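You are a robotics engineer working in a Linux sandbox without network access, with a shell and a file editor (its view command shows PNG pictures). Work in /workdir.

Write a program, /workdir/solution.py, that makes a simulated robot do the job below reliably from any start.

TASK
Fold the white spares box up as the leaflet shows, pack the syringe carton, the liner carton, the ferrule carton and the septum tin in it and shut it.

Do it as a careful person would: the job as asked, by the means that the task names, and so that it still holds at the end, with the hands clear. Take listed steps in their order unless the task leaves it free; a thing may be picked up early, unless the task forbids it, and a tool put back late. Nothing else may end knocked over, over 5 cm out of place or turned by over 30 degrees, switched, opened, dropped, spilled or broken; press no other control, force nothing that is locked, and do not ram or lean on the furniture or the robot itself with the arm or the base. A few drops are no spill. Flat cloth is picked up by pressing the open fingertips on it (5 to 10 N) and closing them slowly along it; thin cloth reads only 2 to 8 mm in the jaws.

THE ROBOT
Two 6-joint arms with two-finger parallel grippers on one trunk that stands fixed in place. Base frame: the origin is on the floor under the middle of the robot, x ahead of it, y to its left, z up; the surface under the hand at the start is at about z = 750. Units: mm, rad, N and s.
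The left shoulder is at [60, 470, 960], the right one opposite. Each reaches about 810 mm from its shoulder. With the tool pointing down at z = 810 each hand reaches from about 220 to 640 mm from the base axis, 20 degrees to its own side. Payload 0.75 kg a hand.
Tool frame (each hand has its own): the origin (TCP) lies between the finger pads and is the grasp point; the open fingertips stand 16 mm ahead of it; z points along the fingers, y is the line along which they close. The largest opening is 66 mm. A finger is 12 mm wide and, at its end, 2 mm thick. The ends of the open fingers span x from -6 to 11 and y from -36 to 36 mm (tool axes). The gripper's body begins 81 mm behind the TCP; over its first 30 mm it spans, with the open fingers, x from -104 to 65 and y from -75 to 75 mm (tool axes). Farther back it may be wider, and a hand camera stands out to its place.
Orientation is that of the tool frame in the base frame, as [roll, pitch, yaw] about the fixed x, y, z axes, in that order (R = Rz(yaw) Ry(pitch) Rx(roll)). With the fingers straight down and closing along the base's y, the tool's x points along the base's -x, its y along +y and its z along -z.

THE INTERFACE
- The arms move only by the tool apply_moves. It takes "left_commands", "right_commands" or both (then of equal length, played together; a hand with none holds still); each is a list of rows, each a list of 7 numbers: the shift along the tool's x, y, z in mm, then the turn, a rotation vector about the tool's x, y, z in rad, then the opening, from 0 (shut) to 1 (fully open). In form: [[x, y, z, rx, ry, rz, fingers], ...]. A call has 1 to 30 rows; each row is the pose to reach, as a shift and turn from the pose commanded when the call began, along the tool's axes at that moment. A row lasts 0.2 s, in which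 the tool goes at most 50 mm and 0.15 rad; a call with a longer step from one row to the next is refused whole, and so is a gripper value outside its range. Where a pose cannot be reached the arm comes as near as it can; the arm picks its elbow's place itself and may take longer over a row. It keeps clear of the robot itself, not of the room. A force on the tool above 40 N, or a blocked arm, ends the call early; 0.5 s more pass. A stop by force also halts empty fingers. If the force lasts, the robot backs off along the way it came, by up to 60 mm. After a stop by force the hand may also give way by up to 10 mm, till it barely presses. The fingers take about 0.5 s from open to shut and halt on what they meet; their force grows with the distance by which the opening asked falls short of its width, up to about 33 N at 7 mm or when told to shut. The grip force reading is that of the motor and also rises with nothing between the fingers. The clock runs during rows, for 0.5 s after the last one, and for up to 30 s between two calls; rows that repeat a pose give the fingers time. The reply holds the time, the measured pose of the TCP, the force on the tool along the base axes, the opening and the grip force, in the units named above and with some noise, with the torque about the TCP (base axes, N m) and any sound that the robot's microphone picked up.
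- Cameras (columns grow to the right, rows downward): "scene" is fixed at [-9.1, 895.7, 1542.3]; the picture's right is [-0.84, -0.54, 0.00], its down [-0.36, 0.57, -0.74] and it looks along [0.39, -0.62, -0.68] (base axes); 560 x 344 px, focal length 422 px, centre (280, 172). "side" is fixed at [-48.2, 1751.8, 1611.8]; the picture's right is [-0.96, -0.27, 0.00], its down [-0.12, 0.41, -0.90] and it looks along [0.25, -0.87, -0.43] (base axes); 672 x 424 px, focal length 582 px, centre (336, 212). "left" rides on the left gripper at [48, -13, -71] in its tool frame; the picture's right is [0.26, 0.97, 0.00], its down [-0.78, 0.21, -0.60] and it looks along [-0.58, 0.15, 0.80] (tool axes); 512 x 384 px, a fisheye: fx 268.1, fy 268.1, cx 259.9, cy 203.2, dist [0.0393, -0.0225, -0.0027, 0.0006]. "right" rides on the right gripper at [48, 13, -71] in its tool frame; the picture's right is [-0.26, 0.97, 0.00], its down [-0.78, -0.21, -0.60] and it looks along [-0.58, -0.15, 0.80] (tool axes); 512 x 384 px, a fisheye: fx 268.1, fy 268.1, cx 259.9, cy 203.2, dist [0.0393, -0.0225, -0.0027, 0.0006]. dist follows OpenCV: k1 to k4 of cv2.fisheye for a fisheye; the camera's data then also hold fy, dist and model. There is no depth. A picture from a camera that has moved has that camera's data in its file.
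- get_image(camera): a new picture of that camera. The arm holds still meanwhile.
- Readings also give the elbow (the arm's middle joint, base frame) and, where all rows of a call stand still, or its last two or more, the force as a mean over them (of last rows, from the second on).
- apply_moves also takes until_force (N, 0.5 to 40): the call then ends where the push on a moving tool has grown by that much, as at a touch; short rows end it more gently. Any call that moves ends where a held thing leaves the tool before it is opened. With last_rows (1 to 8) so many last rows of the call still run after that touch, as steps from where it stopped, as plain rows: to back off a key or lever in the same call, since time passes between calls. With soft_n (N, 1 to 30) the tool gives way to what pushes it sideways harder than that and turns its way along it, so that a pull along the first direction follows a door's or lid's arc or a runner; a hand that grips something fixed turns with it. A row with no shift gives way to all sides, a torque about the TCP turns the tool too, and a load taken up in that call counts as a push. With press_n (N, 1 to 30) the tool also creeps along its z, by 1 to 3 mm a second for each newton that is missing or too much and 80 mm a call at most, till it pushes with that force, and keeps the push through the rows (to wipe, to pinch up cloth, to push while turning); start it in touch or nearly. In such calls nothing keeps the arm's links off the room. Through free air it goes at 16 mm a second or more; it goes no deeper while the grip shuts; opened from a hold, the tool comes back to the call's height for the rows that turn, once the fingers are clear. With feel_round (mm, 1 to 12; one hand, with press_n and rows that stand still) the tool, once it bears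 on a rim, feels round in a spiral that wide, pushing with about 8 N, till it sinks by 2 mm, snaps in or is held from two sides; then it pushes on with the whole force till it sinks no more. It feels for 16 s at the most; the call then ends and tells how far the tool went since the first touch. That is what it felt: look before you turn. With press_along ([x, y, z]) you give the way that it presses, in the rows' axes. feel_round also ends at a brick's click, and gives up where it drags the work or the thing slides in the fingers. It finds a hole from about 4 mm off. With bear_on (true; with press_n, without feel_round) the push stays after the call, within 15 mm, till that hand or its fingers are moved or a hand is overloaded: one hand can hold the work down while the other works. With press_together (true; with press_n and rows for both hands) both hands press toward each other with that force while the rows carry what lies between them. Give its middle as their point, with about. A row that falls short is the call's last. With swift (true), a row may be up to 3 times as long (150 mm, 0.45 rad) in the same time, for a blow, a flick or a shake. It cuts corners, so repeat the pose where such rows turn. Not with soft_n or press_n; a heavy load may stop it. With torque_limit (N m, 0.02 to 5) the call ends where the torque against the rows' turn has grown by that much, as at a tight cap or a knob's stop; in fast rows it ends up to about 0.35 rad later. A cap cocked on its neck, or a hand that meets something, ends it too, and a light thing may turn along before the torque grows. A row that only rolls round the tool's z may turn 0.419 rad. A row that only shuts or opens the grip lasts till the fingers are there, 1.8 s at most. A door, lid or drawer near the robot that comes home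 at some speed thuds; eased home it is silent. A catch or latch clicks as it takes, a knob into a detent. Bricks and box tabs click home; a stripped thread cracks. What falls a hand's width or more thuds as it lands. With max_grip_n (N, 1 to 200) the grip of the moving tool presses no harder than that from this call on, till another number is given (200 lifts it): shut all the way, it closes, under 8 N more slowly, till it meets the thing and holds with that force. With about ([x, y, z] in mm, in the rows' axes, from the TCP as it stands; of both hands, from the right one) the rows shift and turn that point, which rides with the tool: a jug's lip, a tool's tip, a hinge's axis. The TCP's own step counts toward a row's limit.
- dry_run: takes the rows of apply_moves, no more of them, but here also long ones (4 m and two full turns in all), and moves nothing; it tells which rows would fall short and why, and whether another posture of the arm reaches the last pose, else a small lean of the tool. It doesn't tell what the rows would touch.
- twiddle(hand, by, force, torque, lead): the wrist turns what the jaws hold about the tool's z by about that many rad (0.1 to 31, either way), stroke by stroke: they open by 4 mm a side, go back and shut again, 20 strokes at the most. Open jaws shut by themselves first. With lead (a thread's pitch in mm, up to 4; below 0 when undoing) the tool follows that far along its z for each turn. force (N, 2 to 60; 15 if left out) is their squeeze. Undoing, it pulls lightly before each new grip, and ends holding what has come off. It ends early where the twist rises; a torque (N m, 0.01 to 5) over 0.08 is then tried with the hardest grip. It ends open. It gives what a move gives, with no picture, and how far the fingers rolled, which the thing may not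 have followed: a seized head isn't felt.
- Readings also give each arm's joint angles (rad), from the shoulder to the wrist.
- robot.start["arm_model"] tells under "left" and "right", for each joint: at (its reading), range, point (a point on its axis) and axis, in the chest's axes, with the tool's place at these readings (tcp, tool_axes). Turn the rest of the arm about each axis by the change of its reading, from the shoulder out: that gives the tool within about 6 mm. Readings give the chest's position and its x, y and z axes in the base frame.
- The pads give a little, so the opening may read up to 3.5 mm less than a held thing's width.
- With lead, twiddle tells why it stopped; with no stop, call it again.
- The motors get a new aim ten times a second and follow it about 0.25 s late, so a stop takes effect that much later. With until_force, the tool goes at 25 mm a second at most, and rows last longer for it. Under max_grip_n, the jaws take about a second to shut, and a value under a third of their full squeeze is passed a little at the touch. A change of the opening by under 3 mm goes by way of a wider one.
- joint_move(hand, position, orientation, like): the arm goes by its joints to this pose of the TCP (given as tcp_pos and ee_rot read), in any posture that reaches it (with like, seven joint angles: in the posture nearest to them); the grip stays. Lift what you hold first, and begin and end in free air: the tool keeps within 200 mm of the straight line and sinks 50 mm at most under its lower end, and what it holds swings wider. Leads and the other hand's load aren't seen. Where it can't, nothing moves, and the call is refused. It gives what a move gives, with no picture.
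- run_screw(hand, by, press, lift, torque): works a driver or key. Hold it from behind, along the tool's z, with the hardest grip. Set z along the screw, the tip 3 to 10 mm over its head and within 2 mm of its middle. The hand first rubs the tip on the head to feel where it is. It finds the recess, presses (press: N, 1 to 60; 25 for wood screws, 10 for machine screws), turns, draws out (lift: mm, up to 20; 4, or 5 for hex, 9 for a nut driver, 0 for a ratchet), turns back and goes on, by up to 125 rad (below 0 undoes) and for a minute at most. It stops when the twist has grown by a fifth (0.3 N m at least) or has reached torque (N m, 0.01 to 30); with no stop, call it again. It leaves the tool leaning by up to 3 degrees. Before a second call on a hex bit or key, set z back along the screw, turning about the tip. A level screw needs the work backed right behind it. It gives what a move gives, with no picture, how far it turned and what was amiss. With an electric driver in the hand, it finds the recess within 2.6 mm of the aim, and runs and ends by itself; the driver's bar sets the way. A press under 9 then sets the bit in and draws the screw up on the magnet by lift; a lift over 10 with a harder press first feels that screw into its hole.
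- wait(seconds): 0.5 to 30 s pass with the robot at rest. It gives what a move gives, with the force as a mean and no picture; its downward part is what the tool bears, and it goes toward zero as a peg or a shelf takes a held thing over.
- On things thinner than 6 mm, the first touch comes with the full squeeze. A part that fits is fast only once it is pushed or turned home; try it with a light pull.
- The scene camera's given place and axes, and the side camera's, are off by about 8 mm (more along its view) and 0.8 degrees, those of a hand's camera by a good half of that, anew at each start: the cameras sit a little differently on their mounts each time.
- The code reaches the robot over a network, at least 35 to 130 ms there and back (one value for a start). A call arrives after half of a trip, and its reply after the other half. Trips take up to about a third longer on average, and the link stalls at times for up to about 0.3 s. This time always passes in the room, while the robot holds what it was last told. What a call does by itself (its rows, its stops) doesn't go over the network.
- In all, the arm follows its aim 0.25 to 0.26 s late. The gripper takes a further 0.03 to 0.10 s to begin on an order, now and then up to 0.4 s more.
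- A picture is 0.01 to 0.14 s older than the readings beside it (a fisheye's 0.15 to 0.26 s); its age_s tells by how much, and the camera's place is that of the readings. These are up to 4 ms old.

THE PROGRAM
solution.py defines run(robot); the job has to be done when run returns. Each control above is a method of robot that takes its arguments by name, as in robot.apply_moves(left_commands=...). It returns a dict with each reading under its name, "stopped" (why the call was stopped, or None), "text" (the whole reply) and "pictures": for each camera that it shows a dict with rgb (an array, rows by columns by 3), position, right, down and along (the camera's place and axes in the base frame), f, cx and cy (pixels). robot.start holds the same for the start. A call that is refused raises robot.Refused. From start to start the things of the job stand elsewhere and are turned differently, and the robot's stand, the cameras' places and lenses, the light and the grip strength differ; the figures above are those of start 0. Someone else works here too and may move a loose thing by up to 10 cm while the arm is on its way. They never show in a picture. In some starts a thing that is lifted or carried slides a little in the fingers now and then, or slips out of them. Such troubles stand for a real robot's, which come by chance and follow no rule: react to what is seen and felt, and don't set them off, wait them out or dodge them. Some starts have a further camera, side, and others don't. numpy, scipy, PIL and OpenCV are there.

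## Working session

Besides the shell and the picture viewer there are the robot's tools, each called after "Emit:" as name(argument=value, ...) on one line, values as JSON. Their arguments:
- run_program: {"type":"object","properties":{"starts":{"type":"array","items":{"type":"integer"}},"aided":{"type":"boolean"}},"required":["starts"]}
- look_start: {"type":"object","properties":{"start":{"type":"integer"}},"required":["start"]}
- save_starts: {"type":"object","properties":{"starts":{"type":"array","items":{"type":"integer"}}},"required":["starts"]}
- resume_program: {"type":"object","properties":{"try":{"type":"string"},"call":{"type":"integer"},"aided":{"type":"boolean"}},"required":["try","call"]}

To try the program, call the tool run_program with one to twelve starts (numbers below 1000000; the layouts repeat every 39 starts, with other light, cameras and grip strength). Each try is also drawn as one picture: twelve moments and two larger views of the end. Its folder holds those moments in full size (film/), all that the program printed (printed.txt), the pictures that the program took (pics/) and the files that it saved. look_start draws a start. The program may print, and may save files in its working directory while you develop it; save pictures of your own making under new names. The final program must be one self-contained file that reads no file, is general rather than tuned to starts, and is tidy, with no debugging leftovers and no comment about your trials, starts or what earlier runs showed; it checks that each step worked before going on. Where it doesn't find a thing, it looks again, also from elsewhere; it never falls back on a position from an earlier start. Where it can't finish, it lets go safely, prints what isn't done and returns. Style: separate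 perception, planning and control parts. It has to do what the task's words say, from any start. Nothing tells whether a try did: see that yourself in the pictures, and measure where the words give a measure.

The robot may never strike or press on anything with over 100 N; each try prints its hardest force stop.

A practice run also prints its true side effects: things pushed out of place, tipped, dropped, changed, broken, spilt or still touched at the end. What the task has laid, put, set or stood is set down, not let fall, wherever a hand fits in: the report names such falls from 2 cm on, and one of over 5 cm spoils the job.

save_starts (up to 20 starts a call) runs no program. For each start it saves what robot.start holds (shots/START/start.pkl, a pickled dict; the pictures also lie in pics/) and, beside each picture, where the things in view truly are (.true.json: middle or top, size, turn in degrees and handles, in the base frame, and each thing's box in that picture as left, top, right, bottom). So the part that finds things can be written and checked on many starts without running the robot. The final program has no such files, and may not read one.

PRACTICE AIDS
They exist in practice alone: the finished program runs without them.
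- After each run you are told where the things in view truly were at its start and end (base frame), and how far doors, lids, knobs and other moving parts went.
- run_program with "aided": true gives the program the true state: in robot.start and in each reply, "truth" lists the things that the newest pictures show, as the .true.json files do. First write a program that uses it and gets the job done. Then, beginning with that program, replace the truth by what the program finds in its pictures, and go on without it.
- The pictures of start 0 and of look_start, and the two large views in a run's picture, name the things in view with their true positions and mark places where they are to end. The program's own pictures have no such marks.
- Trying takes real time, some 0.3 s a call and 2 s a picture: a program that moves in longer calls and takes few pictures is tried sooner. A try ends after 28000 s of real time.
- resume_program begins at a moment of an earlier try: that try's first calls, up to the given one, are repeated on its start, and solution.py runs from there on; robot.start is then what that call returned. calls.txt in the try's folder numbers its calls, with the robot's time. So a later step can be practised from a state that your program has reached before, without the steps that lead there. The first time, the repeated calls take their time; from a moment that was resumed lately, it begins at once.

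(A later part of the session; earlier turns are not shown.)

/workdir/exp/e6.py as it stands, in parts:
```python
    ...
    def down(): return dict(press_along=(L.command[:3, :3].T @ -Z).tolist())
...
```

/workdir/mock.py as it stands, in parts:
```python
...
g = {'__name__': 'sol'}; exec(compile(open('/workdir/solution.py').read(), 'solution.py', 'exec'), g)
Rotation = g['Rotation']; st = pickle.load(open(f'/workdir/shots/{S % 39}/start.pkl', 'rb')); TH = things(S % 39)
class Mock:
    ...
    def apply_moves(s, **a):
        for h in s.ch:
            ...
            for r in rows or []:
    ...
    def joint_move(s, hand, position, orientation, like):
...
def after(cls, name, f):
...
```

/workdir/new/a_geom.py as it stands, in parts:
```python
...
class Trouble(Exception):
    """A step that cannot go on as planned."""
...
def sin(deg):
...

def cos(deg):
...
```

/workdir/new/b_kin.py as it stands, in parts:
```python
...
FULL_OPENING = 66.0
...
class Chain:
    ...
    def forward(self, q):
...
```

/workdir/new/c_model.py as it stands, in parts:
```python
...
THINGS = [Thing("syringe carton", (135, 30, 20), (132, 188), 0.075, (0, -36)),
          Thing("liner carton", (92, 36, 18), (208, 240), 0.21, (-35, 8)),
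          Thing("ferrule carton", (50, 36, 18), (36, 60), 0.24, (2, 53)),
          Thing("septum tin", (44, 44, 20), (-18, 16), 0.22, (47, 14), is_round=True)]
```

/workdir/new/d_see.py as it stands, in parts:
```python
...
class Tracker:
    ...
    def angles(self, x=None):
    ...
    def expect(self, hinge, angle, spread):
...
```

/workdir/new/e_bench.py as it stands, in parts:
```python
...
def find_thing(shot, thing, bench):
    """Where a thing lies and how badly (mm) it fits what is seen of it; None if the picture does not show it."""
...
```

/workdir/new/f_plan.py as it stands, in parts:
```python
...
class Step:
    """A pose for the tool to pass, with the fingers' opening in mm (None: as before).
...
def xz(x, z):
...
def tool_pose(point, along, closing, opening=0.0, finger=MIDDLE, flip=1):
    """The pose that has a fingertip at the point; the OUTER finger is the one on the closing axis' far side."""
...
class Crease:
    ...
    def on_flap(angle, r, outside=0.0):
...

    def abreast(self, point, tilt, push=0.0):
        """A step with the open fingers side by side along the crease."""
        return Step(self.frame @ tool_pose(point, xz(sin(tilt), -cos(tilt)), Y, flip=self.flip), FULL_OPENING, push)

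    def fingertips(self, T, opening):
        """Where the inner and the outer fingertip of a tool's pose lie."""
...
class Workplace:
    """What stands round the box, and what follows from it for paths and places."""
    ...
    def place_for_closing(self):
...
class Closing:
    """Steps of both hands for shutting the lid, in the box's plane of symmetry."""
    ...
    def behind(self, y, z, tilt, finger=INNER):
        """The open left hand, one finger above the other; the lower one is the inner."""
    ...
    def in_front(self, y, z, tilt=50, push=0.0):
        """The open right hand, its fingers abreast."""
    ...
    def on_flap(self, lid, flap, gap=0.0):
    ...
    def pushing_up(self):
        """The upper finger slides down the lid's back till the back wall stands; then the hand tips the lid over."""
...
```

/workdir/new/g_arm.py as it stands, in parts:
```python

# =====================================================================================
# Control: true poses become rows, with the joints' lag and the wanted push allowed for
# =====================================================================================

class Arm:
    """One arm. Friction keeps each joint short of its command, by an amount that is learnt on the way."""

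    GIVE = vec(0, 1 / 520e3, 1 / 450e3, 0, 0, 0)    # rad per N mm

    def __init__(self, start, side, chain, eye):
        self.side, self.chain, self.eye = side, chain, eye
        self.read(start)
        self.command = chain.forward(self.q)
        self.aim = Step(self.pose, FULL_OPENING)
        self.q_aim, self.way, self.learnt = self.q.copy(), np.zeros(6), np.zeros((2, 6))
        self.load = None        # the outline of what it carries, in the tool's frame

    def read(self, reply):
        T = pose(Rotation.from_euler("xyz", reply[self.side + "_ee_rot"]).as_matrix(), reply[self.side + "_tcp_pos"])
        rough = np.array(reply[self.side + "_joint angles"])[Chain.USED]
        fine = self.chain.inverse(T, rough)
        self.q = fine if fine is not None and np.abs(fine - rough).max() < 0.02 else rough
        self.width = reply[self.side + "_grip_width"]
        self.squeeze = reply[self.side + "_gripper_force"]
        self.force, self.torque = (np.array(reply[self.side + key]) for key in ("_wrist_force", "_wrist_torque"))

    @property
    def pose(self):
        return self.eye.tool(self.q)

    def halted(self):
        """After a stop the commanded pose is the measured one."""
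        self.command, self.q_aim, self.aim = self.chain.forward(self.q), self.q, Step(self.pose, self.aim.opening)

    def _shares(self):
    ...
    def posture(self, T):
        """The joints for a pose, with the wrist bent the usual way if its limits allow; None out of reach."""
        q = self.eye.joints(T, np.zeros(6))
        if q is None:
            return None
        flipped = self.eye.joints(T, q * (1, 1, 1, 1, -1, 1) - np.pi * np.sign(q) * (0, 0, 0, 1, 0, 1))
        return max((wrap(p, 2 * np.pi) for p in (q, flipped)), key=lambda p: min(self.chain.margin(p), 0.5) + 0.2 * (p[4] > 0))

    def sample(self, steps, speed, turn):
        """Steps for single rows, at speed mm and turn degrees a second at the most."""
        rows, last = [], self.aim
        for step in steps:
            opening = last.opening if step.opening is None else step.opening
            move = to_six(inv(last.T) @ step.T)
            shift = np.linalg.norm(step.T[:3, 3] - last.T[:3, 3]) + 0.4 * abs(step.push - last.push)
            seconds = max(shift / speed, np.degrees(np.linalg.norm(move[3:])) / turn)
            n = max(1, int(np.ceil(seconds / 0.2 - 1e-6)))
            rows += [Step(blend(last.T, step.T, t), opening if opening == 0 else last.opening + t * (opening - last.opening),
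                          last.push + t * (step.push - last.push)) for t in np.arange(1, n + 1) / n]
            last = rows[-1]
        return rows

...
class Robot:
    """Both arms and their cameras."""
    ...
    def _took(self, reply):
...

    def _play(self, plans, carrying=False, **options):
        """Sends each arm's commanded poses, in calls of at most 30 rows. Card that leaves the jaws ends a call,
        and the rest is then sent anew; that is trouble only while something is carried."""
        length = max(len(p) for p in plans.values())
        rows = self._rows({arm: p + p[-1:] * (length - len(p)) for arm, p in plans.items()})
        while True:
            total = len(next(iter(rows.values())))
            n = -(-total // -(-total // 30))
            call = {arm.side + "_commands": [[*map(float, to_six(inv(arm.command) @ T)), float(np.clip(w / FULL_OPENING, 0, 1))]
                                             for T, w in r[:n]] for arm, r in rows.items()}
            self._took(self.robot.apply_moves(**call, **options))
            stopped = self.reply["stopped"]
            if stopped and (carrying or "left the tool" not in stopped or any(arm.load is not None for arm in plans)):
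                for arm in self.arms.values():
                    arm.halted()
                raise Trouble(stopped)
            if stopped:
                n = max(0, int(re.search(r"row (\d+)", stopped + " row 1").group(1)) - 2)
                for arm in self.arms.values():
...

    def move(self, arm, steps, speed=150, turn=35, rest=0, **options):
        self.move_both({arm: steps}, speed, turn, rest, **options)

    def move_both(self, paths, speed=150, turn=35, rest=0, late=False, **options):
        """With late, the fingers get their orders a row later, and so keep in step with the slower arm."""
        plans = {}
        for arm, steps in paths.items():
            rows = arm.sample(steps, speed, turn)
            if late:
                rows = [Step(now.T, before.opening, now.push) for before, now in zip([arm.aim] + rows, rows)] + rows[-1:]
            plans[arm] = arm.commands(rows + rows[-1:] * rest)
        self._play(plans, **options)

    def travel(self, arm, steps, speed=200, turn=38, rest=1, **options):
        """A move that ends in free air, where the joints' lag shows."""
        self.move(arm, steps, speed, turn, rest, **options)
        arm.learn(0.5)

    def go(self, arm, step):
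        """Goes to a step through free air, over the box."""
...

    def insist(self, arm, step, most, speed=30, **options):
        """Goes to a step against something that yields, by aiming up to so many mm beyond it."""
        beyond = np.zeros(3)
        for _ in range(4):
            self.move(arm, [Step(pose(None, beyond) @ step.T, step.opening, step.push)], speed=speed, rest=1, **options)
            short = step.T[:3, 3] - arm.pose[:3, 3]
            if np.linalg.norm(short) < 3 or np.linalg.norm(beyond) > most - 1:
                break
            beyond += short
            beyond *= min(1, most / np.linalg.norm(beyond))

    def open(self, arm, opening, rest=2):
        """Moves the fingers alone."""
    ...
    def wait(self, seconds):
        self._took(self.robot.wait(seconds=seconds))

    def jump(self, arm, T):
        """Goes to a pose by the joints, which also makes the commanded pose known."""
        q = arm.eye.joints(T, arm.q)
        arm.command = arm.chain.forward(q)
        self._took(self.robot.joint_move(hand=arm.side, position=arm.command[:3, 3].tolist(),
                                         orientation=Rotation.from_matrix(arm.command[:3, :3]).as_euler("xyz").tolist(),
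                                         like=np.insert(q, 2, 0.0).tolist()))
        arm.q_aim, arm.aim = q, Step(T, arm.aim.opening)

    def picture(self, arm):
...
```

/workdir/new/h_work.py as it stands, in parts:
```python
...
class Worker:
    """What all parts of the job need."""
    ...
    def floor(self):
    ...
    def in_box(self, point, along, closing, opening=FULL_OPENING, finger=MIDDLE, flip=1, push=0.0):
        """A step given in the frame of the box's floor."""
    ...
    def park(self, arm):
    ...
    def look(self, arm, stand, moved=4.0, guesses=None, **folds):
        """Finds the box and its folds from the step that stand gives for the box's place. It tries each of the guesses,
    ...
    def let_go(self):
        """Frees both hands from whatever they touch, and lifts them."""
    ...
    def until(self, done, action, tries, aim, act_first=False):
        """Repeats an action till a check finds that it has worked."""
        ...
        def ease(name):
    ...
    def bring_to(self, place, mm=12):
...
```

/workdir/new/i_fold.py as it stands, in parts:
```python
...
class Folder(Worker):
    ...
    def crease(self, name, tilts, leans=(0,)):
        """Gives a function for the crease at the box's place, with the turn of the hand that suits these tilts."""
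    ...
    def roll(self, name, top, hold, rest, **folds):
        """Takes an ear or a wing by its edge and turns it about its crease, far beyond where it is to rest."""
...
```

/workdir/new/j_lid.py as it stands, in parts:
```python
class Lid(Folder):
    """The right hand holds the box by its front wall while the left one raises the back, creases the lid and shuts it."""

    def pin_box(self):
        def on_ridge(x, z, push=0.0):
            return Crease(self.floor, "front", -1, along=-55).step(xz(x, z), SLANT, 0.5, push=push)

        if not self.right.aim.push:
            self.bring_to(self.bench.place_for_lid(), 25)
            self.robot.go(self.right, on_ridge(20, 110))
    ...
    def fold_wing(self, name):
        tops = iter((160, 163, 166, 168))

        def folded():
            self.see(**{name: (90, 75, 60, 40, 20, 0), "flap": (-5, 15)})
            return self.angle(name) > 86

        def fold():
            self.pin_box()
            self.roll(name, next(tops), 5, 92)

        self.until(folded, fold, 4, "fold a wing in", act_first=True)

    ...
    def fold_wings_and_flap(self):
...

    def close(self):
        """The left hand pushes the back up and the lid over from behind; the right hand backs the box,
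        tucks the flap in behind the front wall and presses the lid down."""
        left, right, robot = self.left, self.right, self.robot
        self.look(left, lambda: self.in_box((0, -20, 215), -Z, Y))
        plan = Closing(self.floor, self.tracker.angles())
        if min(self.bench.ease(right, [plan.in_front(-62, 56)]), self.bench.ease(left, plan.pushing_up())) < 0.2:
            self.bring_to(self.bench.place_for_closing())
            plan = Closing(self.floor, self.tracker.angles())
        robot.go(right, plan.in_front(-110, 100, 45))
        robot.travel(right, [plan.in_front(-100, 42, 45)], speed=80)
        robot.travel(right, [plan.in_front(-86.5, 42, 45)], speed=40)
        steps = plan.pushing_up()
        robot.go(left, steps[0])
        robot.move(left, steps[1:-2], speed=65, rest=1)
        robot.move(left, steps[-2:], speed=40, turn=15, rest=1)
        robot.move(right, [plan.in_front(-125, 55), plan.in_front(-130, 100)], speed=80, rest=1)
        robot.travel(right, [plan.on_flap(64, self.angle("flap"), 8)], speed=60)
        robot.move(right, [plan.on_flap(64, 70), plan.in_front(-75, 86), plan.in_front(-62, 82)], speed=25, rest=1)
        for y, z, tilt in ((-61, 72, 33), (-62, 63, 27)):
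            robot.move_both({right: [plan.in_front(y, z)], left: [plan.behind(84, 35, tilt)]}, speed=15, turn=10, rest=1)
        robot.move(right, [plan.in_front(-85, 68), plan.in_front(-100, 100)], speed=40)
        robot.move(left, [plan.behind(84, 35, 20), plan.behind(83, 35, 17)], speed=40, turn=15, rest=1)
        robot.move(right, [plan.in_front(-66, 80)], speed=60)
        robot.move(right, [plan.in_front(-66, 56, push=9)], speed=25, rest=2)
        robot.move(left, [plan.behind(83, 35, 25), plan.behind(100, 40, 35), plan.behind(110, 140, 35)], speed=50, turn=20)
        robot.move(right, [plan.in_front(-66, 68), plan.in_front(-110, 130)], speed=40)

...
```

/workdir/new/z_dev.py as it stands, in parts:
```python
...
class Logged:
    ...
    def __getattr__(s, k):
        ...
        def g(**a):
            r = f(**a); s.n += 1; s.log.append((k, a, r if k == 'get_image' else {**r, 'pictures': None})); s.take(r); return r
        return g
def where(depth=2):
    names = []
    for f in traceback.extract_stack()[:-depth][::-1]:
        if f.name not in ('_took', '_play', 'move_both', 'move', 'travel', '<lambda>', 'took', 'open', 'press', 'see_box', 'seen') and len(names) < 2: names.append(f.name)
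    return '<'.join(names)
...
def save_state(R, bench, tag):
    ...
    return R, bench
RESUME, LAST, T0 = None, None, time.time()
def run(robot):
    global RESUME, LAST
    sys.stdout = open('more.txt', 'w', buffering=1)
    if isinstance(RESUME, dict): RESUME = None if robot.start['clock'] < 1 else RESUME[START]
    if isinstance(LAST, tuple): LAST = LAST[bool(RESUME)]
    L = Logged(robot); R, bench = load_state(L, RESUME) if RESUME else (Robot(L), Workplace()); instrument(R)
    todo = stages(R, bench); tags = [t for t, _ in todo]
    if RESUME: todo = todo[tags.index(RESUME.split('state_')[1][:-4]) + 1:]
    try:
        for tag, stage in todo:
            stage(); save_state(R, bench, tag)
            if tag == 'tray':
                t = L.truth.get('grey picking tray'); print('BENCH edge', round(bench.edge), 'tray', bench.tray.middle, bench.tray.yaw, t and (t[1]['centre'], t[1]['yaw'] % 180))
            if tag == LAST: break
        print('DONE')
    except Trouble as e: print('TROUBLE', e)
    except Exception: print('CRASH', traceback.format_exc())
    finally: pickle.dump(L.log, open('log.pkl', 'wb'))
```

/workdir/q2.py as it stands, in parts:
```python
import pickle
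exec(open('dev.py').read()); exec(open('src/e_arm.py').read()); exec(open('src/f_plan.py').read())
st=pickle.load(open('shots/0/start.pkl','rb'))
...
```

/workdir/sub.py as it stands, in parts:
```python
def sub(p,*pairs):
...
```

View /workdir/v/a.png

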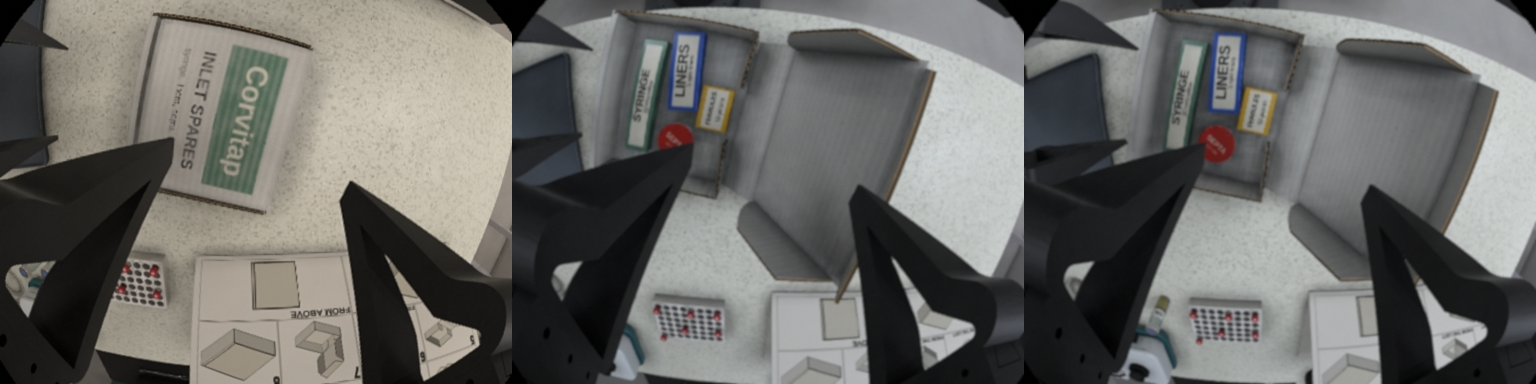

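```bash
cd /workdir; cat > /tmp/e.py <<'EOF'
from sub import sub
s=open('new/j_lid.py').read()
i=s.index('    def close(self):')
s=s[:i].rstrip()+'''


class Closer(Lid):
    """The left hand pushes the back up and the lid over from behind; the right hand backs the box,
    tucks the flap in behind the front wall and presses the lid down."""

    FOLDS = ("back", "lid", "flap")
    OPEN = [(60, 20, 55), (48, 14, 50), (75, 40, 55), (85, 55, 60)]
    DOWN = [(89, 92, 88), (89, 80, 98), (89, 68, 108), (89, 88, 58)]

    def __init__(self, robot, bench):
        super().__init__(robot, bench)
        self.has_failed = False

    def plan(self):
        return Closing(self.floor, self.tracker.angles())

    def tip_lid(self, plan):
        left, right, robot, steps = self.left, self.right, self.robot, plan.pushing_up()
        robot.go(right, plan.in_front(-110, 100, 45))
        robot.travel(right, [plan.in_front(-100, 42, 45)], speed=80)
        robot.travel(right, [plan.in_front(-86.5, 42, 45)], speed=40)
        robot.go(left, steps[0])
        robot.move(left, steps[1:-2], speed=65, rest=1)
        robot.move(left, steps[-2:], speed=40, turn=15, rest=1)
        caught = np.linalg.norm(left.pose[:3, 3] - left.aim.T[:3, 3]) > 14
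        if caught:
            robot.move(left, steps[::-1], speed=65, turn=25)
        robot.move(right, [plan.in_front(-125, 55), plan.in_front(-130, 100)], speed=80, rest=1)
        return not caught

    def tuck_flap(self, plan):
        left, right, robot = self.left, self.right, self.robot
        robot.travel(right, [plan.on_flap(64, self.angle("flap"), 8)], speed=60)
        robot.move(right, [plan.on_flap(64, 70), plan.in_front(-75, 86), plan.in_front(-62, 82)], speed=25, rest=1)
        for y, z, tilt in ((-61, 72, 33), (-62, 63, 27)):
            robot.move_both({right: [plan.in_front(y, z)], left: [plan.behind(84, 35, tilt)]}, speed=15, turn=10, rest=1)
        robot.move(right, [plan.in_front(-85, 68), plan.in_front(-100, 100)], speed=40)
        robot.move(left, [plan.behind(84, 35, 20), plan.behind(83, 35, 17)], speed=40, turn=15, rest=1)
        robot.move(right, [plan.in_front(-66, 80)], speed=60)
        robot.move(right, [plan.in_front(-66, 56, push=9)], speed=25, rest=2)
        robot.move(left, [plan.behind(83, 35, 25), plan.behind(100, 40, 35), plan.behind(110, 140, 35)], speed=50, turn=20)
        robot.move(right, [plan.in_front(-66, 68), plan.in_front(-110, 130)], speed=40)

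    def press_down(self):
        """Finishes a lid whose flap is in, but not all the way."""
        self.robot.go(self.left, self.in_box((0, -45, 130), -Z, X))
        self.robot.move(self.left, [self.in_box((0, -55, 56), -Z, X, push=9)], speed=30, rest=2)
        self.robot.move(self.left, [self.in_box((0, -55, 130), -Z, X)], speed=60)

    def close(self):
        if self.angle("back") + self.angle("lid") > 150:
            return self.press_down()
        if self.has_failed:
            self.fold_wings_and_flap()
        self.has_failed = True
        self.look(self.left, lambda: self.in_box((0, -20, 215), -Z, Y))
        plan = self.plan()
        if min(self.bench.ease(self.right, [plan.in_front(-62, 56)]), self.bench.ease(self.left, plan.pushing_up())) < 0.2:
            self.bring_to(self.bench.place_for_closing())
            plan = self.plan()
        if self.tip_lid(plan):
            self.tuck_flap(plan)

    def things_show(self):
        """The green carton does not count, for the lid has a green label."""
        self.robot.go(self.left, self.in_box((0, -40, 230), (-0.2, 0, -1), Y))
        shot = self.robot.shot(self.left)
        fits = [find_thing(shot, thing, self.bench) for thing in THINGS[1:]]
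        return any(fit and np.linalg.norm(fit[0].middle - self.floor[:2, 3]) < 140 for fit in fits)

    def is_shut(self):
        """Whether the lid stays down with the hands off it. From a front corner the walls show as well as the lid."""
        self.park(self.right)
        is_open = self.things_show()
        guesses = [dict(zip(self.FOLDS, state)) for state in (self.OPEN if is_open else self.DOWN)]
        for name, angle in guesses[0].items():
            self.tracker.expect(name, angle, 4)
        self.look(self.left, lambda: self.in_box((0, -20, 215), -Z, Y) if is_open else self.in_box((-105, -130, 140), (0.1, 0.45, -1), Y),
                  8.0, guesses)
        return not is_open and self.angle("back") + self.angle("lid") > 174

    def shut(self):
        self.until(self.is_shut, self.close, 4, "shut the lid", act_first=True)
'''
s=s.replace('''"""The right hand holds the box by its front wall while the left one raises the back, creases the lid and shuts it."""''','''"""The right hand holds the box by its front wall while the left one raises the back and creases the wings and the flap."""''')
s=s.replace('''        tops = iter((160, 163, 166, 168))

''','''        """A wing that leans outward would catch on the side wall."""
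''').replace("self.roll(name, next(tops), 5, 92)","self.roll(name, 171, 10, 94)").replace("return self.angle(name) > 86","return self.angle(name) > 87")
open('new/j_lid.py','w').write(s)
open('new/y_job.py','w').write('''

# =====================================================================================
# The job
# =====================================================================================

def stages(robot, bench):
    survey, folder, front, lid, packer, closer = (part(robot, bench) for part in (Survey, Folder, FrontWall, Lid, Packer, Closer))
    return [("setting the cameras", survey.settle_cameras), ("finding the blank", survey.find_blank),
            ("finding the bench's edge", survey.find_edge), ("finding the tray", survey.find_tray),
            ("folding the sides and ears", folder.fold_sides_and_ears), ("locking the front wall", front.fold),
            ("raising the back wall", lid.raise_back), ("folding the wings and the flap", lid.fold_wings_and_flap),
            ("packing the four things", packer.pack), ("shutting the lid", closer.shut)]


def carry_out(worker, aim, stage):
    """Does a stage of the job, with a second go after letting everything loose; tells whether it worked."""
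    for _ in range(2):
        try:
            stage()
            return True
        except Trouble as trouble:
            print(f"Trouble in {aim}: {trouble}")
            worker.let_go()
    return False


def run(robot):
    robot, bench = Robot(robot), Workplace()
    todo = stages(robot, bench)
    while todo and carry_out(Worker(robot, bench), *todo[0]):
        todo.pop(0)
    print("Not done: " + ", ".join(aim for aim, _ in todo) if todo else "The box is folded, packed and shut.")
''')
sub('g_arm.py','''        arm.command = arm.chain.forward(q)
        self._took(self.robot.joint_move(hand=arm.side, position=arm.command[:3, 3].tolist(),
                                         orientation=Rotation.from_matrix(arm.command[:3, :3]).as_euler("xyz").tolist(),
                                         like=np.insert(q, 2, 0.0).tolist()))
        arm.q_aim, arm.aim = q, Step(T, arm.aim.opening)
''','''        if q is None:
            raise Trouble(f"the {arm.side} arm cannot reach {T[:3, 3].round()}")
        command = arm.chain.forward(q)
        self._order("joint_move", hand=arm.side, position=command[:3, 3].tolist(), like=np.insert(q, 2, 0.0).tolist(),
                    orientation=Rotation.from_matrix(command[:3, :3]).as_euler("xyz").tolist())
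        arm.command, arm.q_aim, arm.aim = command, q, Step(T, arm.aim.opening)
''','self._took(self.robot.apply_moves(**call, **options))','self._order("apply_moves", **call)',
'self._took(self.robot.wait(seconds=seconds))','self._order("wait", seconds=seconds)',
'''    def _play(self, plans, carrying=False, **options):''','''    def _order(self, control, **arguments):
        try:
            self._took(getattr(self.robot, control)(**arguments))
        except self.robot.Refused as refusal:
            raise Trouble(str(refusal)) from refusal

    def _play(self, plans, carrying=False):''')
sub('h_work.py','''            for step in steps:
                try:
                    self.robot.move(arm, [step], speed=60, rest=1)
                except Trouble:
                    continue
        for arm in (self.left, self.right):
            self.robot.jump(arm, arm.pose)
''','''            for step in steps:
                with suppress(Trouble):
                    self.robot.move(arm, [step], speed=60, rest=1)
        for arm in (self.left, self.right):
            with suppress(Trouble):
                self.robot.jump(arm, arm.pose)
''')
sub('z_dev.py',"todo = stages(R, bench); tags = [t for t, _ in todo]","tags = 'cameras blank edge tray ears front back wings pack shut'.split(); todo = [(t, s) for t, (_, s) in zip(tags, stages(R, bench))]",
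"            stage(); save_state(R, bench, tag)","            if not carry_out(Worker(R, bench), tag, stage): raise Trouble('gave up ' + tag)\n            save_state(R, bench, tag)",
"('_took', '_play',","('_took', '_order', '_play',")
EOF
python3 /tmp/e.py; head -22 new/a_geom.py; grep -n "options" new/[h-k]*.py; grep -n "until_force\|press_n\|max_grip" new/*.py; cat mock.py | head -60; python3 fr.py 2>&1 | tail -45
```

```text
import collections
import itertools
import re

import numpy as np
import cv2
from scipy import ndimage
from scipy.optimize import least_squares
from scipy.spatial.transform import Rotation


class Trouble(Exception):
    """A step that cannot go on as planned."""


# =====================================================================================
# Geometry: poses are 4 x 4 matrices, lengths are in mm, angles in degrees unless noted
# =====================================================================================

X, Y, Z = np.eye(3)


"""Kinematic smoke test: python3 mock.py START"""
import sys, os, pickle, copy, json, glob
import numpy as np
sys.path.insert(0, '/workdir'); from lay import things
S = int(sys.argv[1]); os.makedirs(f'/tmp/mock_start{S}', exist_ok=True); os.chdir(f'/tmp/mock_start{S}')
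g = {'__name__': 'sol'}; exec(compile(open('/workdir/solution.py').read(), 'solution.py', 'exec'), g)
Rotation = g['Rotation']; st = pickle.load(open(f'/workdir/shots/{S % 39}/start.pkl', 'rb')); TH = things(S % 39)
class Mock:
    class Refused(Exception): pass
    def __init__(s):
        s.start = st; s.ch = {h: g['Chain'](st, h) for h in ('left', 'right')}
        s.q = {h: np.array(st[h + '_joint angles'])[g['Chain'].USED] for h in s.ch}; s.w = {h: 66. for h in s.ch}; s.t = 0; s.n = 0
        st['truth'] = list(TH.values())
    def reply(s):
        s.n += 1; r = {'stopped': None, 'text': '', 'clock': s.t, 'truth': list(TH.values()), 'pictures': st['pictures']}
        for h in s.ch:
            T = s.ch[h].forward(s.q[h])
            r.update({h + '_tcp_pos': T[:3, 3].tolist(), h + '_ee_rot': Rotation.from_matrix(T[:3, :3]).as_euler('xyz').tolist(), h + '_joint angles': np.insert(s.q[h], 2, 0).tolist(),
                      h + '_grip_width': max(s.w[h], 2.0), h + '_gripper_force': 10. * (s.w[h] < 2), h + '_wrist_force': [0, 0, 0], h + '_wrist_torque': [0, 0, 0]})
        return r
    def apply_moves(s, **a):
        for h in s.ch:
            rows = a.get(h + '_commands'); T0 = s.ch[h].forward(s.q[h]); assert rows is None or 1 <= len(rows) <= 30
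            for r in rows or []:
                q = s.ch[h].inverse(T0 @ g['from_six'](np.array(r[:6])), s.q[h]); assert q is not None
                if np.abs(q - s.q[h]).max() > 0.6: print('MOCK big joint step', h, (q - s.q[h]).round(2), q.round(2), file=sys.stderr)
                s.q[h] = q; s.w[h] = r[6] * 66
        s.t += 0.5 + 0.2 * max(len(a.get(h + '_commands') or []) for h in s.ch); return s.reply()
    def joint_move(s, hand, position, orientation, like):
        s.q[hand] = s.ch[hand].inverse(g['pose'](Rotation.from_euler('xyz', orientation).as_matrix(), position), np.array(like)[g['Chain'].USED]); s.t += 3; return s.reply()
    def get_image(s, camera): return {'pictures': st['pictures'], 'truth': list(TH.values())}
    def wait(s, seconds): return s.reply()
    def dry_run(s, **a): return s.reply()
b = TH['white spares box']; T = g['Tracker']
T.see_box = lambda *a, **k: True; T.see_fingers = lambda *a: True
T.find_blank = lambda self, *a: self.place_box(*b['centre'][:2], b['yaw'], 1, 1) or 3.0
t = TH.get('grey picking tray') or {'centre': [b['centre'][0], b['centre'][1] - 400], 'yaw': 0}
EDGE = float(sys.argv[2]) if len(sys.argv) > 2 else 175 if b['centre'][0] < 388 else 225 if b['centre'][0] < 440 else 275
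g['find_bench_edge'] = lambda *a: EDGE
g['find_tray'] = lambda *a: g['Patch'](t['centre'], t['yaw'] + 90, (260, 190, 12))
def after(cls, name, f):
    old = getattr(g[cls], name)
    def new(self, *a, **k):
        r = old(self, *a, **k); f(self, r, *a); return r
    new.__name__ = name; setattr(g[cls], name, new)
after('Folder', 'pinch', lambda self, r, n: self.tracker.expect(n, 22, 1))
after('FrontWall', 'crease_and_leave', lambda self, r, st, a: print('MOCK front to', a, end='; ', file=sys.stderr))
after('FrontWall', 'curl_edge', lambda self, r: None)
after('FrontWall', 'press_home', lambda self, r: setattr(self.robot, 'clicks', 2))
if os.path.exists('/workdir/mock_more.py'): exec(open('/workdir/mock_more.py').read())
m = Mock()
if isinstance(g.get('RESUME'), str):
    d = pickle.load(open(g['RESUME'], 'rb')); m.q = {h: a['q_aim'].copy() for h, a in d['arms'].items()}
    for h, a in d['arms'].items(): m.q[h] = m.ch[h].inverse(a['command'], m.q[h])
    TH = {k: v[1] for k, v in d['truth'].items()}; m.start = m.reply()
g['run'](m); sys.stdout = sys.__stdout__
print('mock', S, 'edge', EDGE, round(m.t), 's', m.n, 'calls', flush=True); os.system('grep -h -A40 CRASH more.txt | tail -4; grep -h -E "TROUBLE|Trying" more.txt | cut -c1-150 | uniq -c')
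12 no tray [348.0, 249.0, 751.0]
18 no tray [346.0, 263.0, 751.0]
32 no tray [481.0, 277.0, 751.0]
166 19 231 (470, 14) 73 (382, 401, -10) -2.0 (362, 317, -10) -2.0 (390, 267, -5) 0.47 (345, 267, -5) 0.45 1.0
119 16 180 (347, 1) 169 (382, 321, -10) 0.74 (362, 239, -10) 0.93 (390, 225, -5) 1.0 (345, 215, -5) 1.0 1.0
112 6 180 (385, -44) 140 (382, 335, -10) 0.55 (362, 251, -10) 0.76 (390, 225, -5) 1.0 (345, 215, -5) 1.0 1.0
103 36 281 (481, -57) 132 (393, 341, -10) 0.36 (393, 257, -10) 0.41 (416, 225, -5) 0.91 (389, 215, -5) 0.86 1.0
81 31 281 (452, -79) 49 (393, 319, -10) 0.69 (393, 235, -10) 0.78 (416, 225, -5) 0.91 (389, 215, -5) 0.86 1.0
68 7 180 (417, -46) 9 (382, 293, -10) 0.97 (362, 235, -10) 0.98 (390, 225, -5) 1.0 (345, 215, -5) 1.0 1.0
60 4 231 (397, -100) 59 (382, 289, -10) 0.97 (362, 235, -10) 0.98 (390, 225, -5) 1.0 (345, 215, -5) 1.0 1.0
55 17 281 (494, -103) 64 (393, 297, -10) 0.96 (393, 235, -10) 0.78 (416, 225, -5) 0.91 (389, 215, -5) 0.86 1.0
47 5 231 (474, -102) 76 (382, 281, -10) 0.98 (362, 235, -10) 0.98 (390, 225, -5) 1.0 (345, 215, -5) 1.0 1.0
40 27 231 (462, -119) 63 (382, 279, -10) 0.98 (362, 235, -10) 0.98 (390, 225, -5) 1.0 (345, 215, -5) 1.0 1.0
37 11 281 (431, -109) 151 (393, 261, -10) 1.0 (393, 235, -10) 0.79 (416, 225, -5) 0.91 (389, 215, -5) 0.86 1.0
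29 15 231 (451, -132) 52 (382, 267, -10) 0.99 (362, 235, -10) 0.98 (390, 225, -5) 1.0 (345, 215, -5) 1.0 1.0
24 26 231 (388, -114) 95 (382, 259, -10) 1.0 (362, 235, -10) 0.98 (390, 225, -5) 1.0 (345, 215, -5) 1.0 1.0
22 20 180 (392, -124) 79 (382, 239, -10) 1.0 (362, 235, -10) 0.98 (390, 225, -5) 1.0 (345, 215, -5) 1.0 1.0
15 0 231 (392, -135) 147 (382, 235, -10) 1.0 (362, 235, -10) 0.98 (390, 225, -5) 1.0 (345, 215, -5) 1.0 1.0
11 2 281 (447, -97) 6 (393, 237, -10) 1.0 (393, 235, -10) 0.78 (416, 225, -5) 0.91 (389, 215, -5) 0.86 1.0
10 33 231 (395, -126) 86 (382, 239, -10) 1.0 (362, 235, -10) 0.98 (390, 225, -5) 1.0 (345, 215, -5) 1.0 1.0
7 22 180 (406, -138) 100 (382, 239, -10) 1.0 (362, 235, -10) 0.98 (390, 225, -5) 1.0 (345, 215, -5) 1.0 1.0
6 28 180 (394, -152) 138 (382, 235, -10) 1.0 (362, 235, -10) 0.98 (390, 225, -5) 1.0 (345, 215, -5) 1.0 1.0
-1 23 281 (461, -139) 85 (393, 235, -10) 1.0 (393, 235, -10) 0.79 (416, 225, -5) 0.91 (389, 215, -5) 0.86 1.0
-12 8 231 (463, -109) 1 (382, 235, -10) 1.0 (362, 235, -10) 0.98 (390, 225, -5) 1.0 (345, 215, -5) 1.0 1.0
-13 1 281 (453, -156) 81 (393, 235, -10) 1.0 (393, 235, -10) 0.78 (416, 225, -5) 0.91 (389, 215, -5) 0.86 1.0
-13 10 231 (418, -131) 169 (382, 235, -10) 1.0 (362, 235, -10) 0.98 (390, 225, -5) 1.0 (345, 215, -5) 1.0 1.0
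-15 25 180 (342, -160) 80 (382, 235, -10) 1.0 (362, 235, -10) 0.98 (390, 225, -5) 1.0 (345, 215, -5) 1.0 1.0
-16 3 231 (343, -122) 5 (382, 235, -10) 1.0 (362, 235, -10) 0.98 (390, 225, -5) 1.0 (345, 215, -5) 1.0 1.0
-23 37 281 (521, -125) 177 (393, 235, -10) 1.0 (393, 235, -10) 0.78 (416, 225, -5) 0.91 (389, 215, -5) 0.86 1.0
-24 35 281 (468, -181) 67 (393, 235, -10) 1.0 (393, 235, -10) 0.78 (416, 225, -5) 0.91 (389, 215, -5) 0.86 1.0
-28 38 180 (410, -182) 109 (382, 235, -10) 1.0 (362, 235, -10) 0.98 (390, 225, -5) 1.0 (345, 215, -5) 1.0 1.0
-34 30 180 (385, -136) 177 (382, 235, -10) 1.0 (362, 235, -10) 0.98 (390, 225, -5) 1.0 (345, 215, -5) 1.0 1.0
-56 13 281 (411, -211) 110 (393, 235, -10) 1.0 (393, 235, -10) 0.78 (416, 225, -5) 0.91 (389, 215, -5) 0.86 1.0
-80 29 281 (494, -218) 157 (393, 235, -10) 1.0 (393, 235, -10) 0.79 (416, 225, -5) 0.91 (389, 215, -5) 0.86 1.0
-87 21 281 (462, -191) 4 (393, 235, -10) 1.0 (393, 235, -10) 0.78 (416, 225, -5) 0.91 (389, 215, -5) 0.86 1.0
-95 14 180 (373, -255) 61 (382, 235, -10) 1.0 (362, 235, -10) 0.98 (390, 225, -5) 1.0 (345, 215, -5) 1.0 1.0
-107 9 231 (419, -231) 166 (382, 235, -10) 1.0 (362, 235, -10) 0.98 (390, 225, -5) 1.0 (345, 215, -5) 1.0 1.0
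-121 24 180 (422, -269) 103 (382, 235, -10) 1.0 (362, 235, -10) 0.98 (390, 225, -5) 1.0 (345, 215, -5) 1.0 1.0
-128 34 180 (366, -273) 100 (382, 235, -10) 1.0 (362, 235, -10) 0.98 (390, 225, -5) 1.0 (345, 215, -5) 1.0 1.0
```

```bash
cd /workdir; cat > /tmp/e.py <<'EOF'
from sub import sub
sub('a_geom.py','import re\n','import re\nfrom contextlib import suppress\n')
sub('g_arm.py','''rest=0, **options):
        self.move_both({arm: steps}, speed, turn, rest, **options)''','''rest=0, late=False, carrying=False):
        self.move_both({arm: steps}, speed, turn, rest, late, carrying)''','rest=0, late=False, **options):','rest=0, late=False, carrying=False):',
'self._play(plans, **options)','self._play(plans, carrying)','def _play(self, plans, carrying=False):','def _play(self, plans, carrying):',
'turn=38, rest=1, **options):','turn=38):','self.move(arm, steps, speed, turn, rest, **options)\n        arm.learn','self.move(arm, steps, speed, turn, rest=1)\n        arm.learn',
'most, speed=30, **options):','most, speed=30):','speed=speed, rest=1, **options)','speed=speed, rest=1)')
sub('f_plan.py','''    def abreast(self, point, tilt, push=0.0):
        """A step with the open fingers side by side along the crease."""
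        return Step(self.frame @ tool_pose(point, xz(sin(tilt), -cos(tilt)), Y, flip=self.flip), FULL_OPENING, push)

''','')
sub('z_dev.py',"            r = f(**a); s.n += 1;","            if s.n > MOST: raise RuntimeError('too many calls')\n            r = f(**a); s.n += 1;","RESUME, LAST, T0 = None, None, time.time()","RESUME, LAST, T0, MOST = None, None, time.time(), 950")
s=open('mock.py').read()
s=s.replace('''after('FrontWall', 'crease_and_leave', lambda self, r, st, a: print('MOCK front to', a, end='; ', file=sys.stderr))
after('FrontWall', 'curl_edge', lambda self, r: None)
''','')
open('mock.py','w').write(s)
EOF
python3 /tmp/e.py; grep -n "travel(.*rest\|abreast(" new/*.py; cat mock_more.py 2>/dev/null | head -40; ./mk; for s in 2 19 31 1; do timeout 250 python3 mock.py $s 2>&1 | tail -8; done
```

```text
WORLD = {}
for th in g['THINGS']:
    t = TH.get(th.name) or {'centre': [400, -150], 'yaw': 0, 'size': [1, 0]}
    WORLD[th] = g['Patch'](t['centre'], t['yaw'] + (0 if t['size'][0] >= t['size'][1] else 90), th.size, 4.0)
g['find_thing'] = lambda shot, th, bench: (copy.deepcopy(WORLD[th]), 1.0)
def moved(self, r, arm, th, goal):
    if r: WORLD[th] = self.places[th]; print('MOCK', arm.side[0], th.name[:3], self.places[th].middle.round(), end='; ', file=sys.stderr)
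after('Packer', 'transfer', moved)
after('Lid', 'lift_by_flap', lambda self, r: None)
MINW = {'left': 2.0, 'right': 2.0}; _pick, _set, _reply = g['Packer'].pick, g['Packer'].set_down, Mock.reply
def pick(self, arm, thing, hold, turn):
    MINW[arm.side] = hold.width - 1.5; return _pick(self, arm, thing, hold, turn)
def set_down(self, arm, *a):
    _set(self, arm, *a); MINW[arm.side] = 2.0
def reply(s):
    r = _reply(s)
    for h in MINW: r[h + '_grip_width'] = max(s.w[h], MINW[h])
    return r
g['Packer'].pick, g['Packer'].set_down, Mock.reply = pick, set_down, reply
ok
MOCK big joint step left [ 0.01  0.    0.07 -0.91  0.02  0.92] [ 0.51  0.45  2.13 -1.97  0.17  0.61]
MOCK big joint step left [-0.01  0.   -0.05  0.68  0.02 -0.69] [ 0.5   0.44  2.05 -0.9   0.17 -0.46]
mock 2 edge 275 1854 s 802 calls
      1 TROUBLE gave up shut
MOCK l fer [423. 278.]; MOCK r lin [336.  20.]; MOCK l lin [382. 236.]; MOCK r sep [336.   5.]; MOCK l sep [464. 231.]; MOCK r syr [366.   5.]; MOCK l syr [413. 189.]; MOCK big joint step left [ 0.04 -0.    0.05 -0.6  -0.07  0.61] [ 0.37  0.36  2.17 -0.69  0.14 -0.1 ]
MOCK big joint step left [ 0.04  0.    0.04 -0.8   0.02  0.81] [ 0.41  0.37  2.22 -1.49  0.17  0.71]
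mock 19 edge 225 1852 s 806 calls
      1 TROUBLE gave up shut
MOCK l syr [387. 189.]; MOCK l lin [356. 236.]; MOCK l fer [397. 278.]; MOCK r sep [331.   5.]; MOCK l sep [438. 231.]; mock 31 edge 275 1803 s 778 calls
      1 TROUBLE gave up shut
MOCK l fer [423. 278.]; MOCK l syr [413. 189.]; MOCK l lin [382. 236.]; MOCK r sep [336.   5.]; MOCK l sep [464. 231.]; mock 1 edge 275 1882 s 812 calls
      1 TROUBLE gave up shut
MOCK r syr [336.   5.]; MOCK l syr [413. 189.]; MOCK r lin [336.   5.]; MOCK l lin [382. 236.]; MOCK r fer [336.   5.]; MOCK l fer [423. 278.]; MOCK r sep [336.   5.]; MOCK l sep [464. 231.]; 
```

```bash
cd /workdir; cat >> mock_more.py <<'EOF'
after('Closer', 'things_show', lambda self, r: None); _ts = g['Closer'].things_show
g['Closer'].things_show = lambda self: _ts(self) and False
_is = g['Closer'].is_shut
def is_shut(self):
    r = _is(self); print('MOCK ease', round(self.bench.ease(self.left, [self.left.aim]), 2), file=sys.stderr); self.press_down(); return r
g['Closer'].is_shut = is_shut
EOF
for s in 6 19 31; do timeout 250 python3 mock.py $s 2>&1 | tail -2 | cut -c1-400 | grep -o "MOCK ease.*\|mock.*\|.*TROUBLE.*\|.*Error.*"; done
```

```text
MOCK ease 1.0
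mock 6 edge 175 821 s 393 calls
MOCK ease 1.0
mock 19 edge 225 816 s 388 calls
MOCK ease 1.0
mock 31 edge 275 760 s 360 calls
```

Emit:
run_program(starts=[313,316,319,321,323,325,331,334,339,341,343,345], aided=true)

```text
start 313: the program ran to its end; ended at 2264 s after 951 calls; force stops 0; side effects: none; picture: runs/094_start313/film.png
truly, at the start (base frame, mm): white spares box middle [455.0, 260.0, 751.0], turned 32.0 degrees; syringe carton middle [467.0, -69.0, 764.0], turned -7.0 degrees; white spares box inside top [454.0, 262.0, 753.0], turned 32.0 degrees; liner carton middle [444.0, -146.0, 763.0], turned -12.0 degrees; ferrule carton middle [399.0, -224.0, 763.0], turned -5.0 degrees; septum tin middle [485.0, -238.0, 764.0], turned -9.0 degrees; grey picking tray middle [453.0, -156.0, 756.0], turned -9.0 degrees; white spares box left side middle [354.0, 198.0, 751.0], turned to 0.0 degrees (shut 90.0, open 0.0); white spares box left back ear middle [298.0, 290.0, 751.0], turned to 0.0 degrees (shut 90.0, open 0.0); white spares box left front ear middle [411.0, 107.0, 751.0], turned to -0.0 degrees (shut 90.0, open 0.0); white spares box back wall middle [398.0, 352.0, 751.0], turned to -0.0 degrees (shut 90.0, open 0.0); white spares box front wall middle [512.0, 168.0, 751.0], turned to -0.0 degrees (shut 90.0, open 0.0); white spares box wall top middle [527.0, 143.0, 751.0], turned to -0.0 degrees (shut 90.0, open 0.0); white spares box left lid wing middle [250.0, 386.0, 751.0], turned to 0.0 degrees (shut 90.0, open 0.0); white spares box inner wall middle [543.0, 118.0, 751.0], turned to -0.0 degrees (shut 90.0, open 0.0); headspace cap middle [705.0, -114.0, 821.0], turned -90.0 degrees
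truly, at the end (base frame, mm): white spares box middle [392.0, 210.0, 751.0], turned -10.0 degrees; syringe carton middle [386.0, 184.0, 763.0], turned -7.0 degrees; white spares box inside top [392.0, 212.0, 753.0], turned -10.0 degrees; liner carton middle [358.0, 225.0, 762.0], turned 178.0 degrees; ferrule carton middle [405.0, 268.0, 762.0], turned -10.0 degrees; septum tin middle [442.0, 214.0, 763.0], turned -31.0 degrees; white spares box inner wall middle [374.0, 111.0, 800.0], turned to 65.2 degrees (shut 90.0, open 0.0); white spares box lid flap middle [427.0, 411.0, 935.0], turned to 45.3 degrees (shut 90.0, open 0.0); white spares box left front ear middle [314.0, 144.0, 781.0], turned to 89.9 degrees (shut 90.0, open 0.0); white spares box wall top middle [370.0, 88.0, 786.0], turned to 55.7 degrees (shut 90.0, open 0.0); white spares box front wall middle [374.0, 109.0, 767.0], turned to 35.5 degrees (shut 90.0, open 0.0); white spares box left side middle [299.0, 227.0, 778.0], turned to 83.7 degrees (shut 90.0, open 0.0); white spares box right front ear middle [449.0, 125.0, 785.0], turned to 97.2 degrees (shut 90.0, open 0.0); white spares box lid middle [420.0, 372.0, 850.0], turned to 12.7 degrees (shut 90.0, open 0.0); white spares box right lid wing middle [507.0, 343.0, 864.0], turned to 79.4 degrees (shut 90.0, open 0.0); white spares box left lid wing middle [327.0, 374.0, 864.0], turned to 76.4 degrees (shut 90.0, open 0.0)
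truly, parts that move: white spares box left side turns from 90 (shut) to 0 (open) degrees: 0 at the start, 0 to 142.9 on the way, 83.7 at the end; white spares box left back ear turns from 90 (shut) to 0 (open) degrees: 0 at the start, -14.2 to 172 on the way, 102.5 at the end; white spares box left front ear turns from 90 (shut) to 0 (open) degrees: -0 at the start, -14 to 156.3 on the way, 89.9 at the end; white spares box back wall turns from 90 (shut) to 0 (open) degrees: -0 at the start, -1.7 to 105 on the way, 49 at the end; white spares box front wall turns from 90 (shut) to 0 (open) degrees: -0 at the start, -0 to 90.3 on the way, 35.5 at the end; white spares box wall top turns from 90 (shut) to 0 (open) degrees: -0 at the start, -0.1 to 96.8 on the way, 55.7 at the end; white spares box left lid wing turns from 90 (shut) to 0 (open) degrees: 0 at the start, 0 to 157.2 on the way, 76.4 at the end; white spares box inner wall turns from 90 (shut) to 0 (open) degrees: -0 at the start, -0.1 to 110.2 on the way, 65.2 at the end

start 316: the program ran to its end; ended at 1243 s after 584 calls; force stops 0; side effects: none; picture: runs/094_start316/film.png
truly, at the start (base frame, mm): white spares box middle [398.0, 273.0, 751.0], turned -10.0 degrees; syringe carton middle [442.0, -24.0, 764.0], turned -29.0 degrees; white spares box inside top [398.0, 274.0, 753.0], turned -10.0 degrees; liner carton middle [393.0, -88.0, 763.0], turned -34.0 degrees; ferrule carton middle [323.0, -144.0, 763.0], turned -27.0 degrees; septum tin middle [397.0, -188.0, 764.0], turned -31.0 degrees; grey picking tray middle [397.0, -100.0, 756.0], turned -31.0 degrees; white spares box inner wall middle [368.0, 108.0, 751.0], turned to -0.0 degrees (shut 90.0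, open 0.0); white spares box left front ear middle [263.0, 187.0, 751.0], turned to -0.0 degrees (shut 90.0, open 0.0); white spares box wall top middle [374.0, 136.0, 751.0], turned to -0.0 degrees (shut 90.0, open 0.0); white spares box front wall middle [379.0, 166.0, 751.0], turned to -0.0 degrees (shut 90.0, open 0.0); white spares box left side middle [282.0, 293.0, 751.0], turned to 0.0 degrees (shut 90.0, open 0.0); headspace cap middle [655.0, -14.0, 821.0], turned -90.0 degrees; lab beaker middle [665.0, -100.0, 797.0], turned -90.0 degrees; white spares box right front ear middle [495.0, 146.0, 751.0], turned to -0.0 degrees (shut 90.0, open 0.0); headspace vial middle [655.0, -14.0, 787.0], turned -90.0 degrees
truly, at the end (base frame, mm): white spares box middle [393.0, 212.0, 751.0], turned -2.0 degrees; syringe carton middle [388.0, 172.0, 763.0], turned -3.0 degrees; white spares box inside top [393.0, 213.0, 753.0], turned -2.0 degrees; liner carton middle [359.0, 224.0, 762.0], turned -2.0 degrees; ferrule carton middle [397.0, 266.0, 762.0], turned -2.0 degrees; septum tin middle [440.0, 225.0, 763.0], turned -74.0 degrees; white spares box left front ear middle [327.0, 136.0, 778.0], turned to 89.6 degrees (shut 90.0, open 0.0); white spares box wall top middle [390.0, 133.0, 805.0], turned to 80.4 degrees (shut 90.0, open 0.0); white spares box front wall middle [390.0, 130.0, 778.0], turned to 89.5 degrees (shut 90.0, open 0.0); white spares box inner wall middle [390.0, 137.0, 780.0], turned to 98.7 degrees (shut 90.0, open 0.0); white spares box lid flap middle [390.0, 141.0, 778.0], turned to 86.3 degrees (shut 90.0, open 0.0); white spares box left side middle [301.0, 215.0, 778.0], turned to 89.5 degrees (shut 90.0, open 0.0); white spares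 box left lid wing middle [306.0, 219.0, 782.0], turned to 90.8 degrees (shut 90.0, open 0.0); white spares box lid middle [393.0, 218.0, 802.0], turned to 93.6 degrees (shut 90.0, open 0.0); white spares box right front ear middle [452.0, 131.0, 778.0], turned to 89.6 degrees (shut 90.0, open 0.0); microfibre cloth middle [362.0, -462.0, 753.0], its own corners [[264.0, -360.0, 753.0], [259.0, -554.0, 753.0], [454.0, -561.0, 753.0], [460.0, -366.0, 754.0]], 100% lying open
truly, parts that move: white spares box inner wall turns from 90 (shut) to 0 (open) degrees: -0 at the start, -0 to 117.9 on the way, 98.7 at the end; white spares box left front ear turns from 90 (shut) to 0 (open) degrees: -0 at the start, -13.8 to 160.3 on the way, 89.6 at the end; white spares box wall top turns from 90 (shut) to 0 (open) degrees: -0 at the start, -0 to 80.9 on the way, 80.4 at the end; white spares box front wall turns from 90 (shut) to 0 (open) degrees: -0 at the start, -0 to 92.7 on the way, 89.5 at the end; white spares box left side turns from 90 (shut) to 0 (open) degrees: 0 at the start, 0 to 142.8 on the way, 89.5 at the end; white spares box right front ear turns from 90 (shut) to 0 (open) degrees: -0 at the start, -14.7 to 159.6 on the way, 89.6 at the end; white spares box back wall turns from 90 (shut) to 0 (open) degrees: -0 at the start, -1 to 90.6 on the way, 88 at the end; white spares box left back ear turns from 90 (shut) to 0 (open) degrees: 0 at the start, -14 to 159.7 on the way, 89.5 at the end

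start 319: the program ran to its end; ended at 1258 s after 596 calls; force stops 1, the hardest at 40 N; side effects: none; picture: runs/094_start319/film.png
truly, at the start (base frame, mm): white spares box middle [377.0, 279.0, 751.0], turned 0.0 degrees; syringe carton middle [330.0, -60.0, 764.0], turned 101.0 degrees; white spares box inside top [377.0, 281.0, 753.0], turned 0.0 degrees; liner carton middle [411.0, -57.0, 763.0], turned 96.0 degrees; ferrule carton middle [499.0, -76.0, 763.0], turned 103.0 degrees; septum tin middle [485.0, 10.0, 764.0], turned 99.0 degrees; white spares box right side middle [495.0, 278.0, 751.0], turned to 0.0 degrees (shut 90.0, open 0.0); white spares box front wall middle [377.0, 171.0, 751.0], turned to -0.0 degrees (shut 90.0, open 0.0); white spares box right front ear middle [495.0, 171.0, 751.0], turned to -0.0 degrees (shut 90.0, open 0.0); white spares box wall top middle [376.0, 141.0, 751.0], turned to -0.0 degrees (shut 90.0, open 0.0); white spares box back wall middle [378.0, 387.0, 751.0], turned to -0.0 degrees (shut 90.0, open 0.0); white spares box right back ear middle [496.0, 386.0, 751.0], turned to 0.0 degrees (shut 90.0, open 0.0); vial cap middle [604.0, 200.0, 782.0], turned -90.0 degrees; white spares box inner wall middle [376.0, 111.0, 751.0], turned to -0.0 degrees (shut 90.0, open 0.0); white spares box left side middle [259.0, 279.0, 751.0], turned to 0.0 degrees (shut 90.0, open 0.0); vial cap middle [604.0, 157.0, 782.0], turned -90.0 degrees
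truly, at the end (base frame, mm): white spares box middle [389.0, 211.0, 751.0], turned -3.0 degrees; syringe carton middle [383.0, 171.0, 763.0], turned 175.0 degrees; white spares box inside top [389.0, 212.0, 753.0], turned -3.0 degrees; liner carton middle [353.0, 223.0, 762.0], turned -3.0 degrees; ferrule carton middle [390.0, 269.0, 762.0], turned -3.0 degrees; septum tin middle [432.0, 225.0, 763.0], turned -132.0 degrees; white spares box left front ear middle [322.0, 136.0, 778.0], turned to 89.6 degrees (shut 90.0, open 0.0); white spares box wall top middle [384.0, 132.0, 805.0], turned to 80.1 degrees (shut 90.0, open 0.0); white spares box front wall middle [384.0, 129.0, 778.0], turned to 89.5 degrees (shut 90.0, open 0.0); white spares box inner wall middle [385.0, 136.0, 780.0], turned to 99.0 degrees (shut 90.0, open 0.0); white spares box lid flap middle [385.0, 140.0, 778.0], turned to 86.5 degrees (shut 90.0, open 0.0); white spares box left side middle [297.0, 215.0, 778.0], turned to 89.5 degrees (shut 90.0, open 0.0); white spares box left lid wing middle [302.0, 219.0, 782.0], turned to 91.3 degrees (shut 90.0, open 0.0); white spares box lid middle [389.0, 217.0, 802.0], turned to 93.4 degrees (shut 90.0, open 0.0); white spares box right front ear middle [447.0, 129.0, 778.0], turned to 89.6 degrees (shut 90.0, open 0.0); grey picking tray middle [417.0, -46.0, 756.0], turned 99.0 degrees
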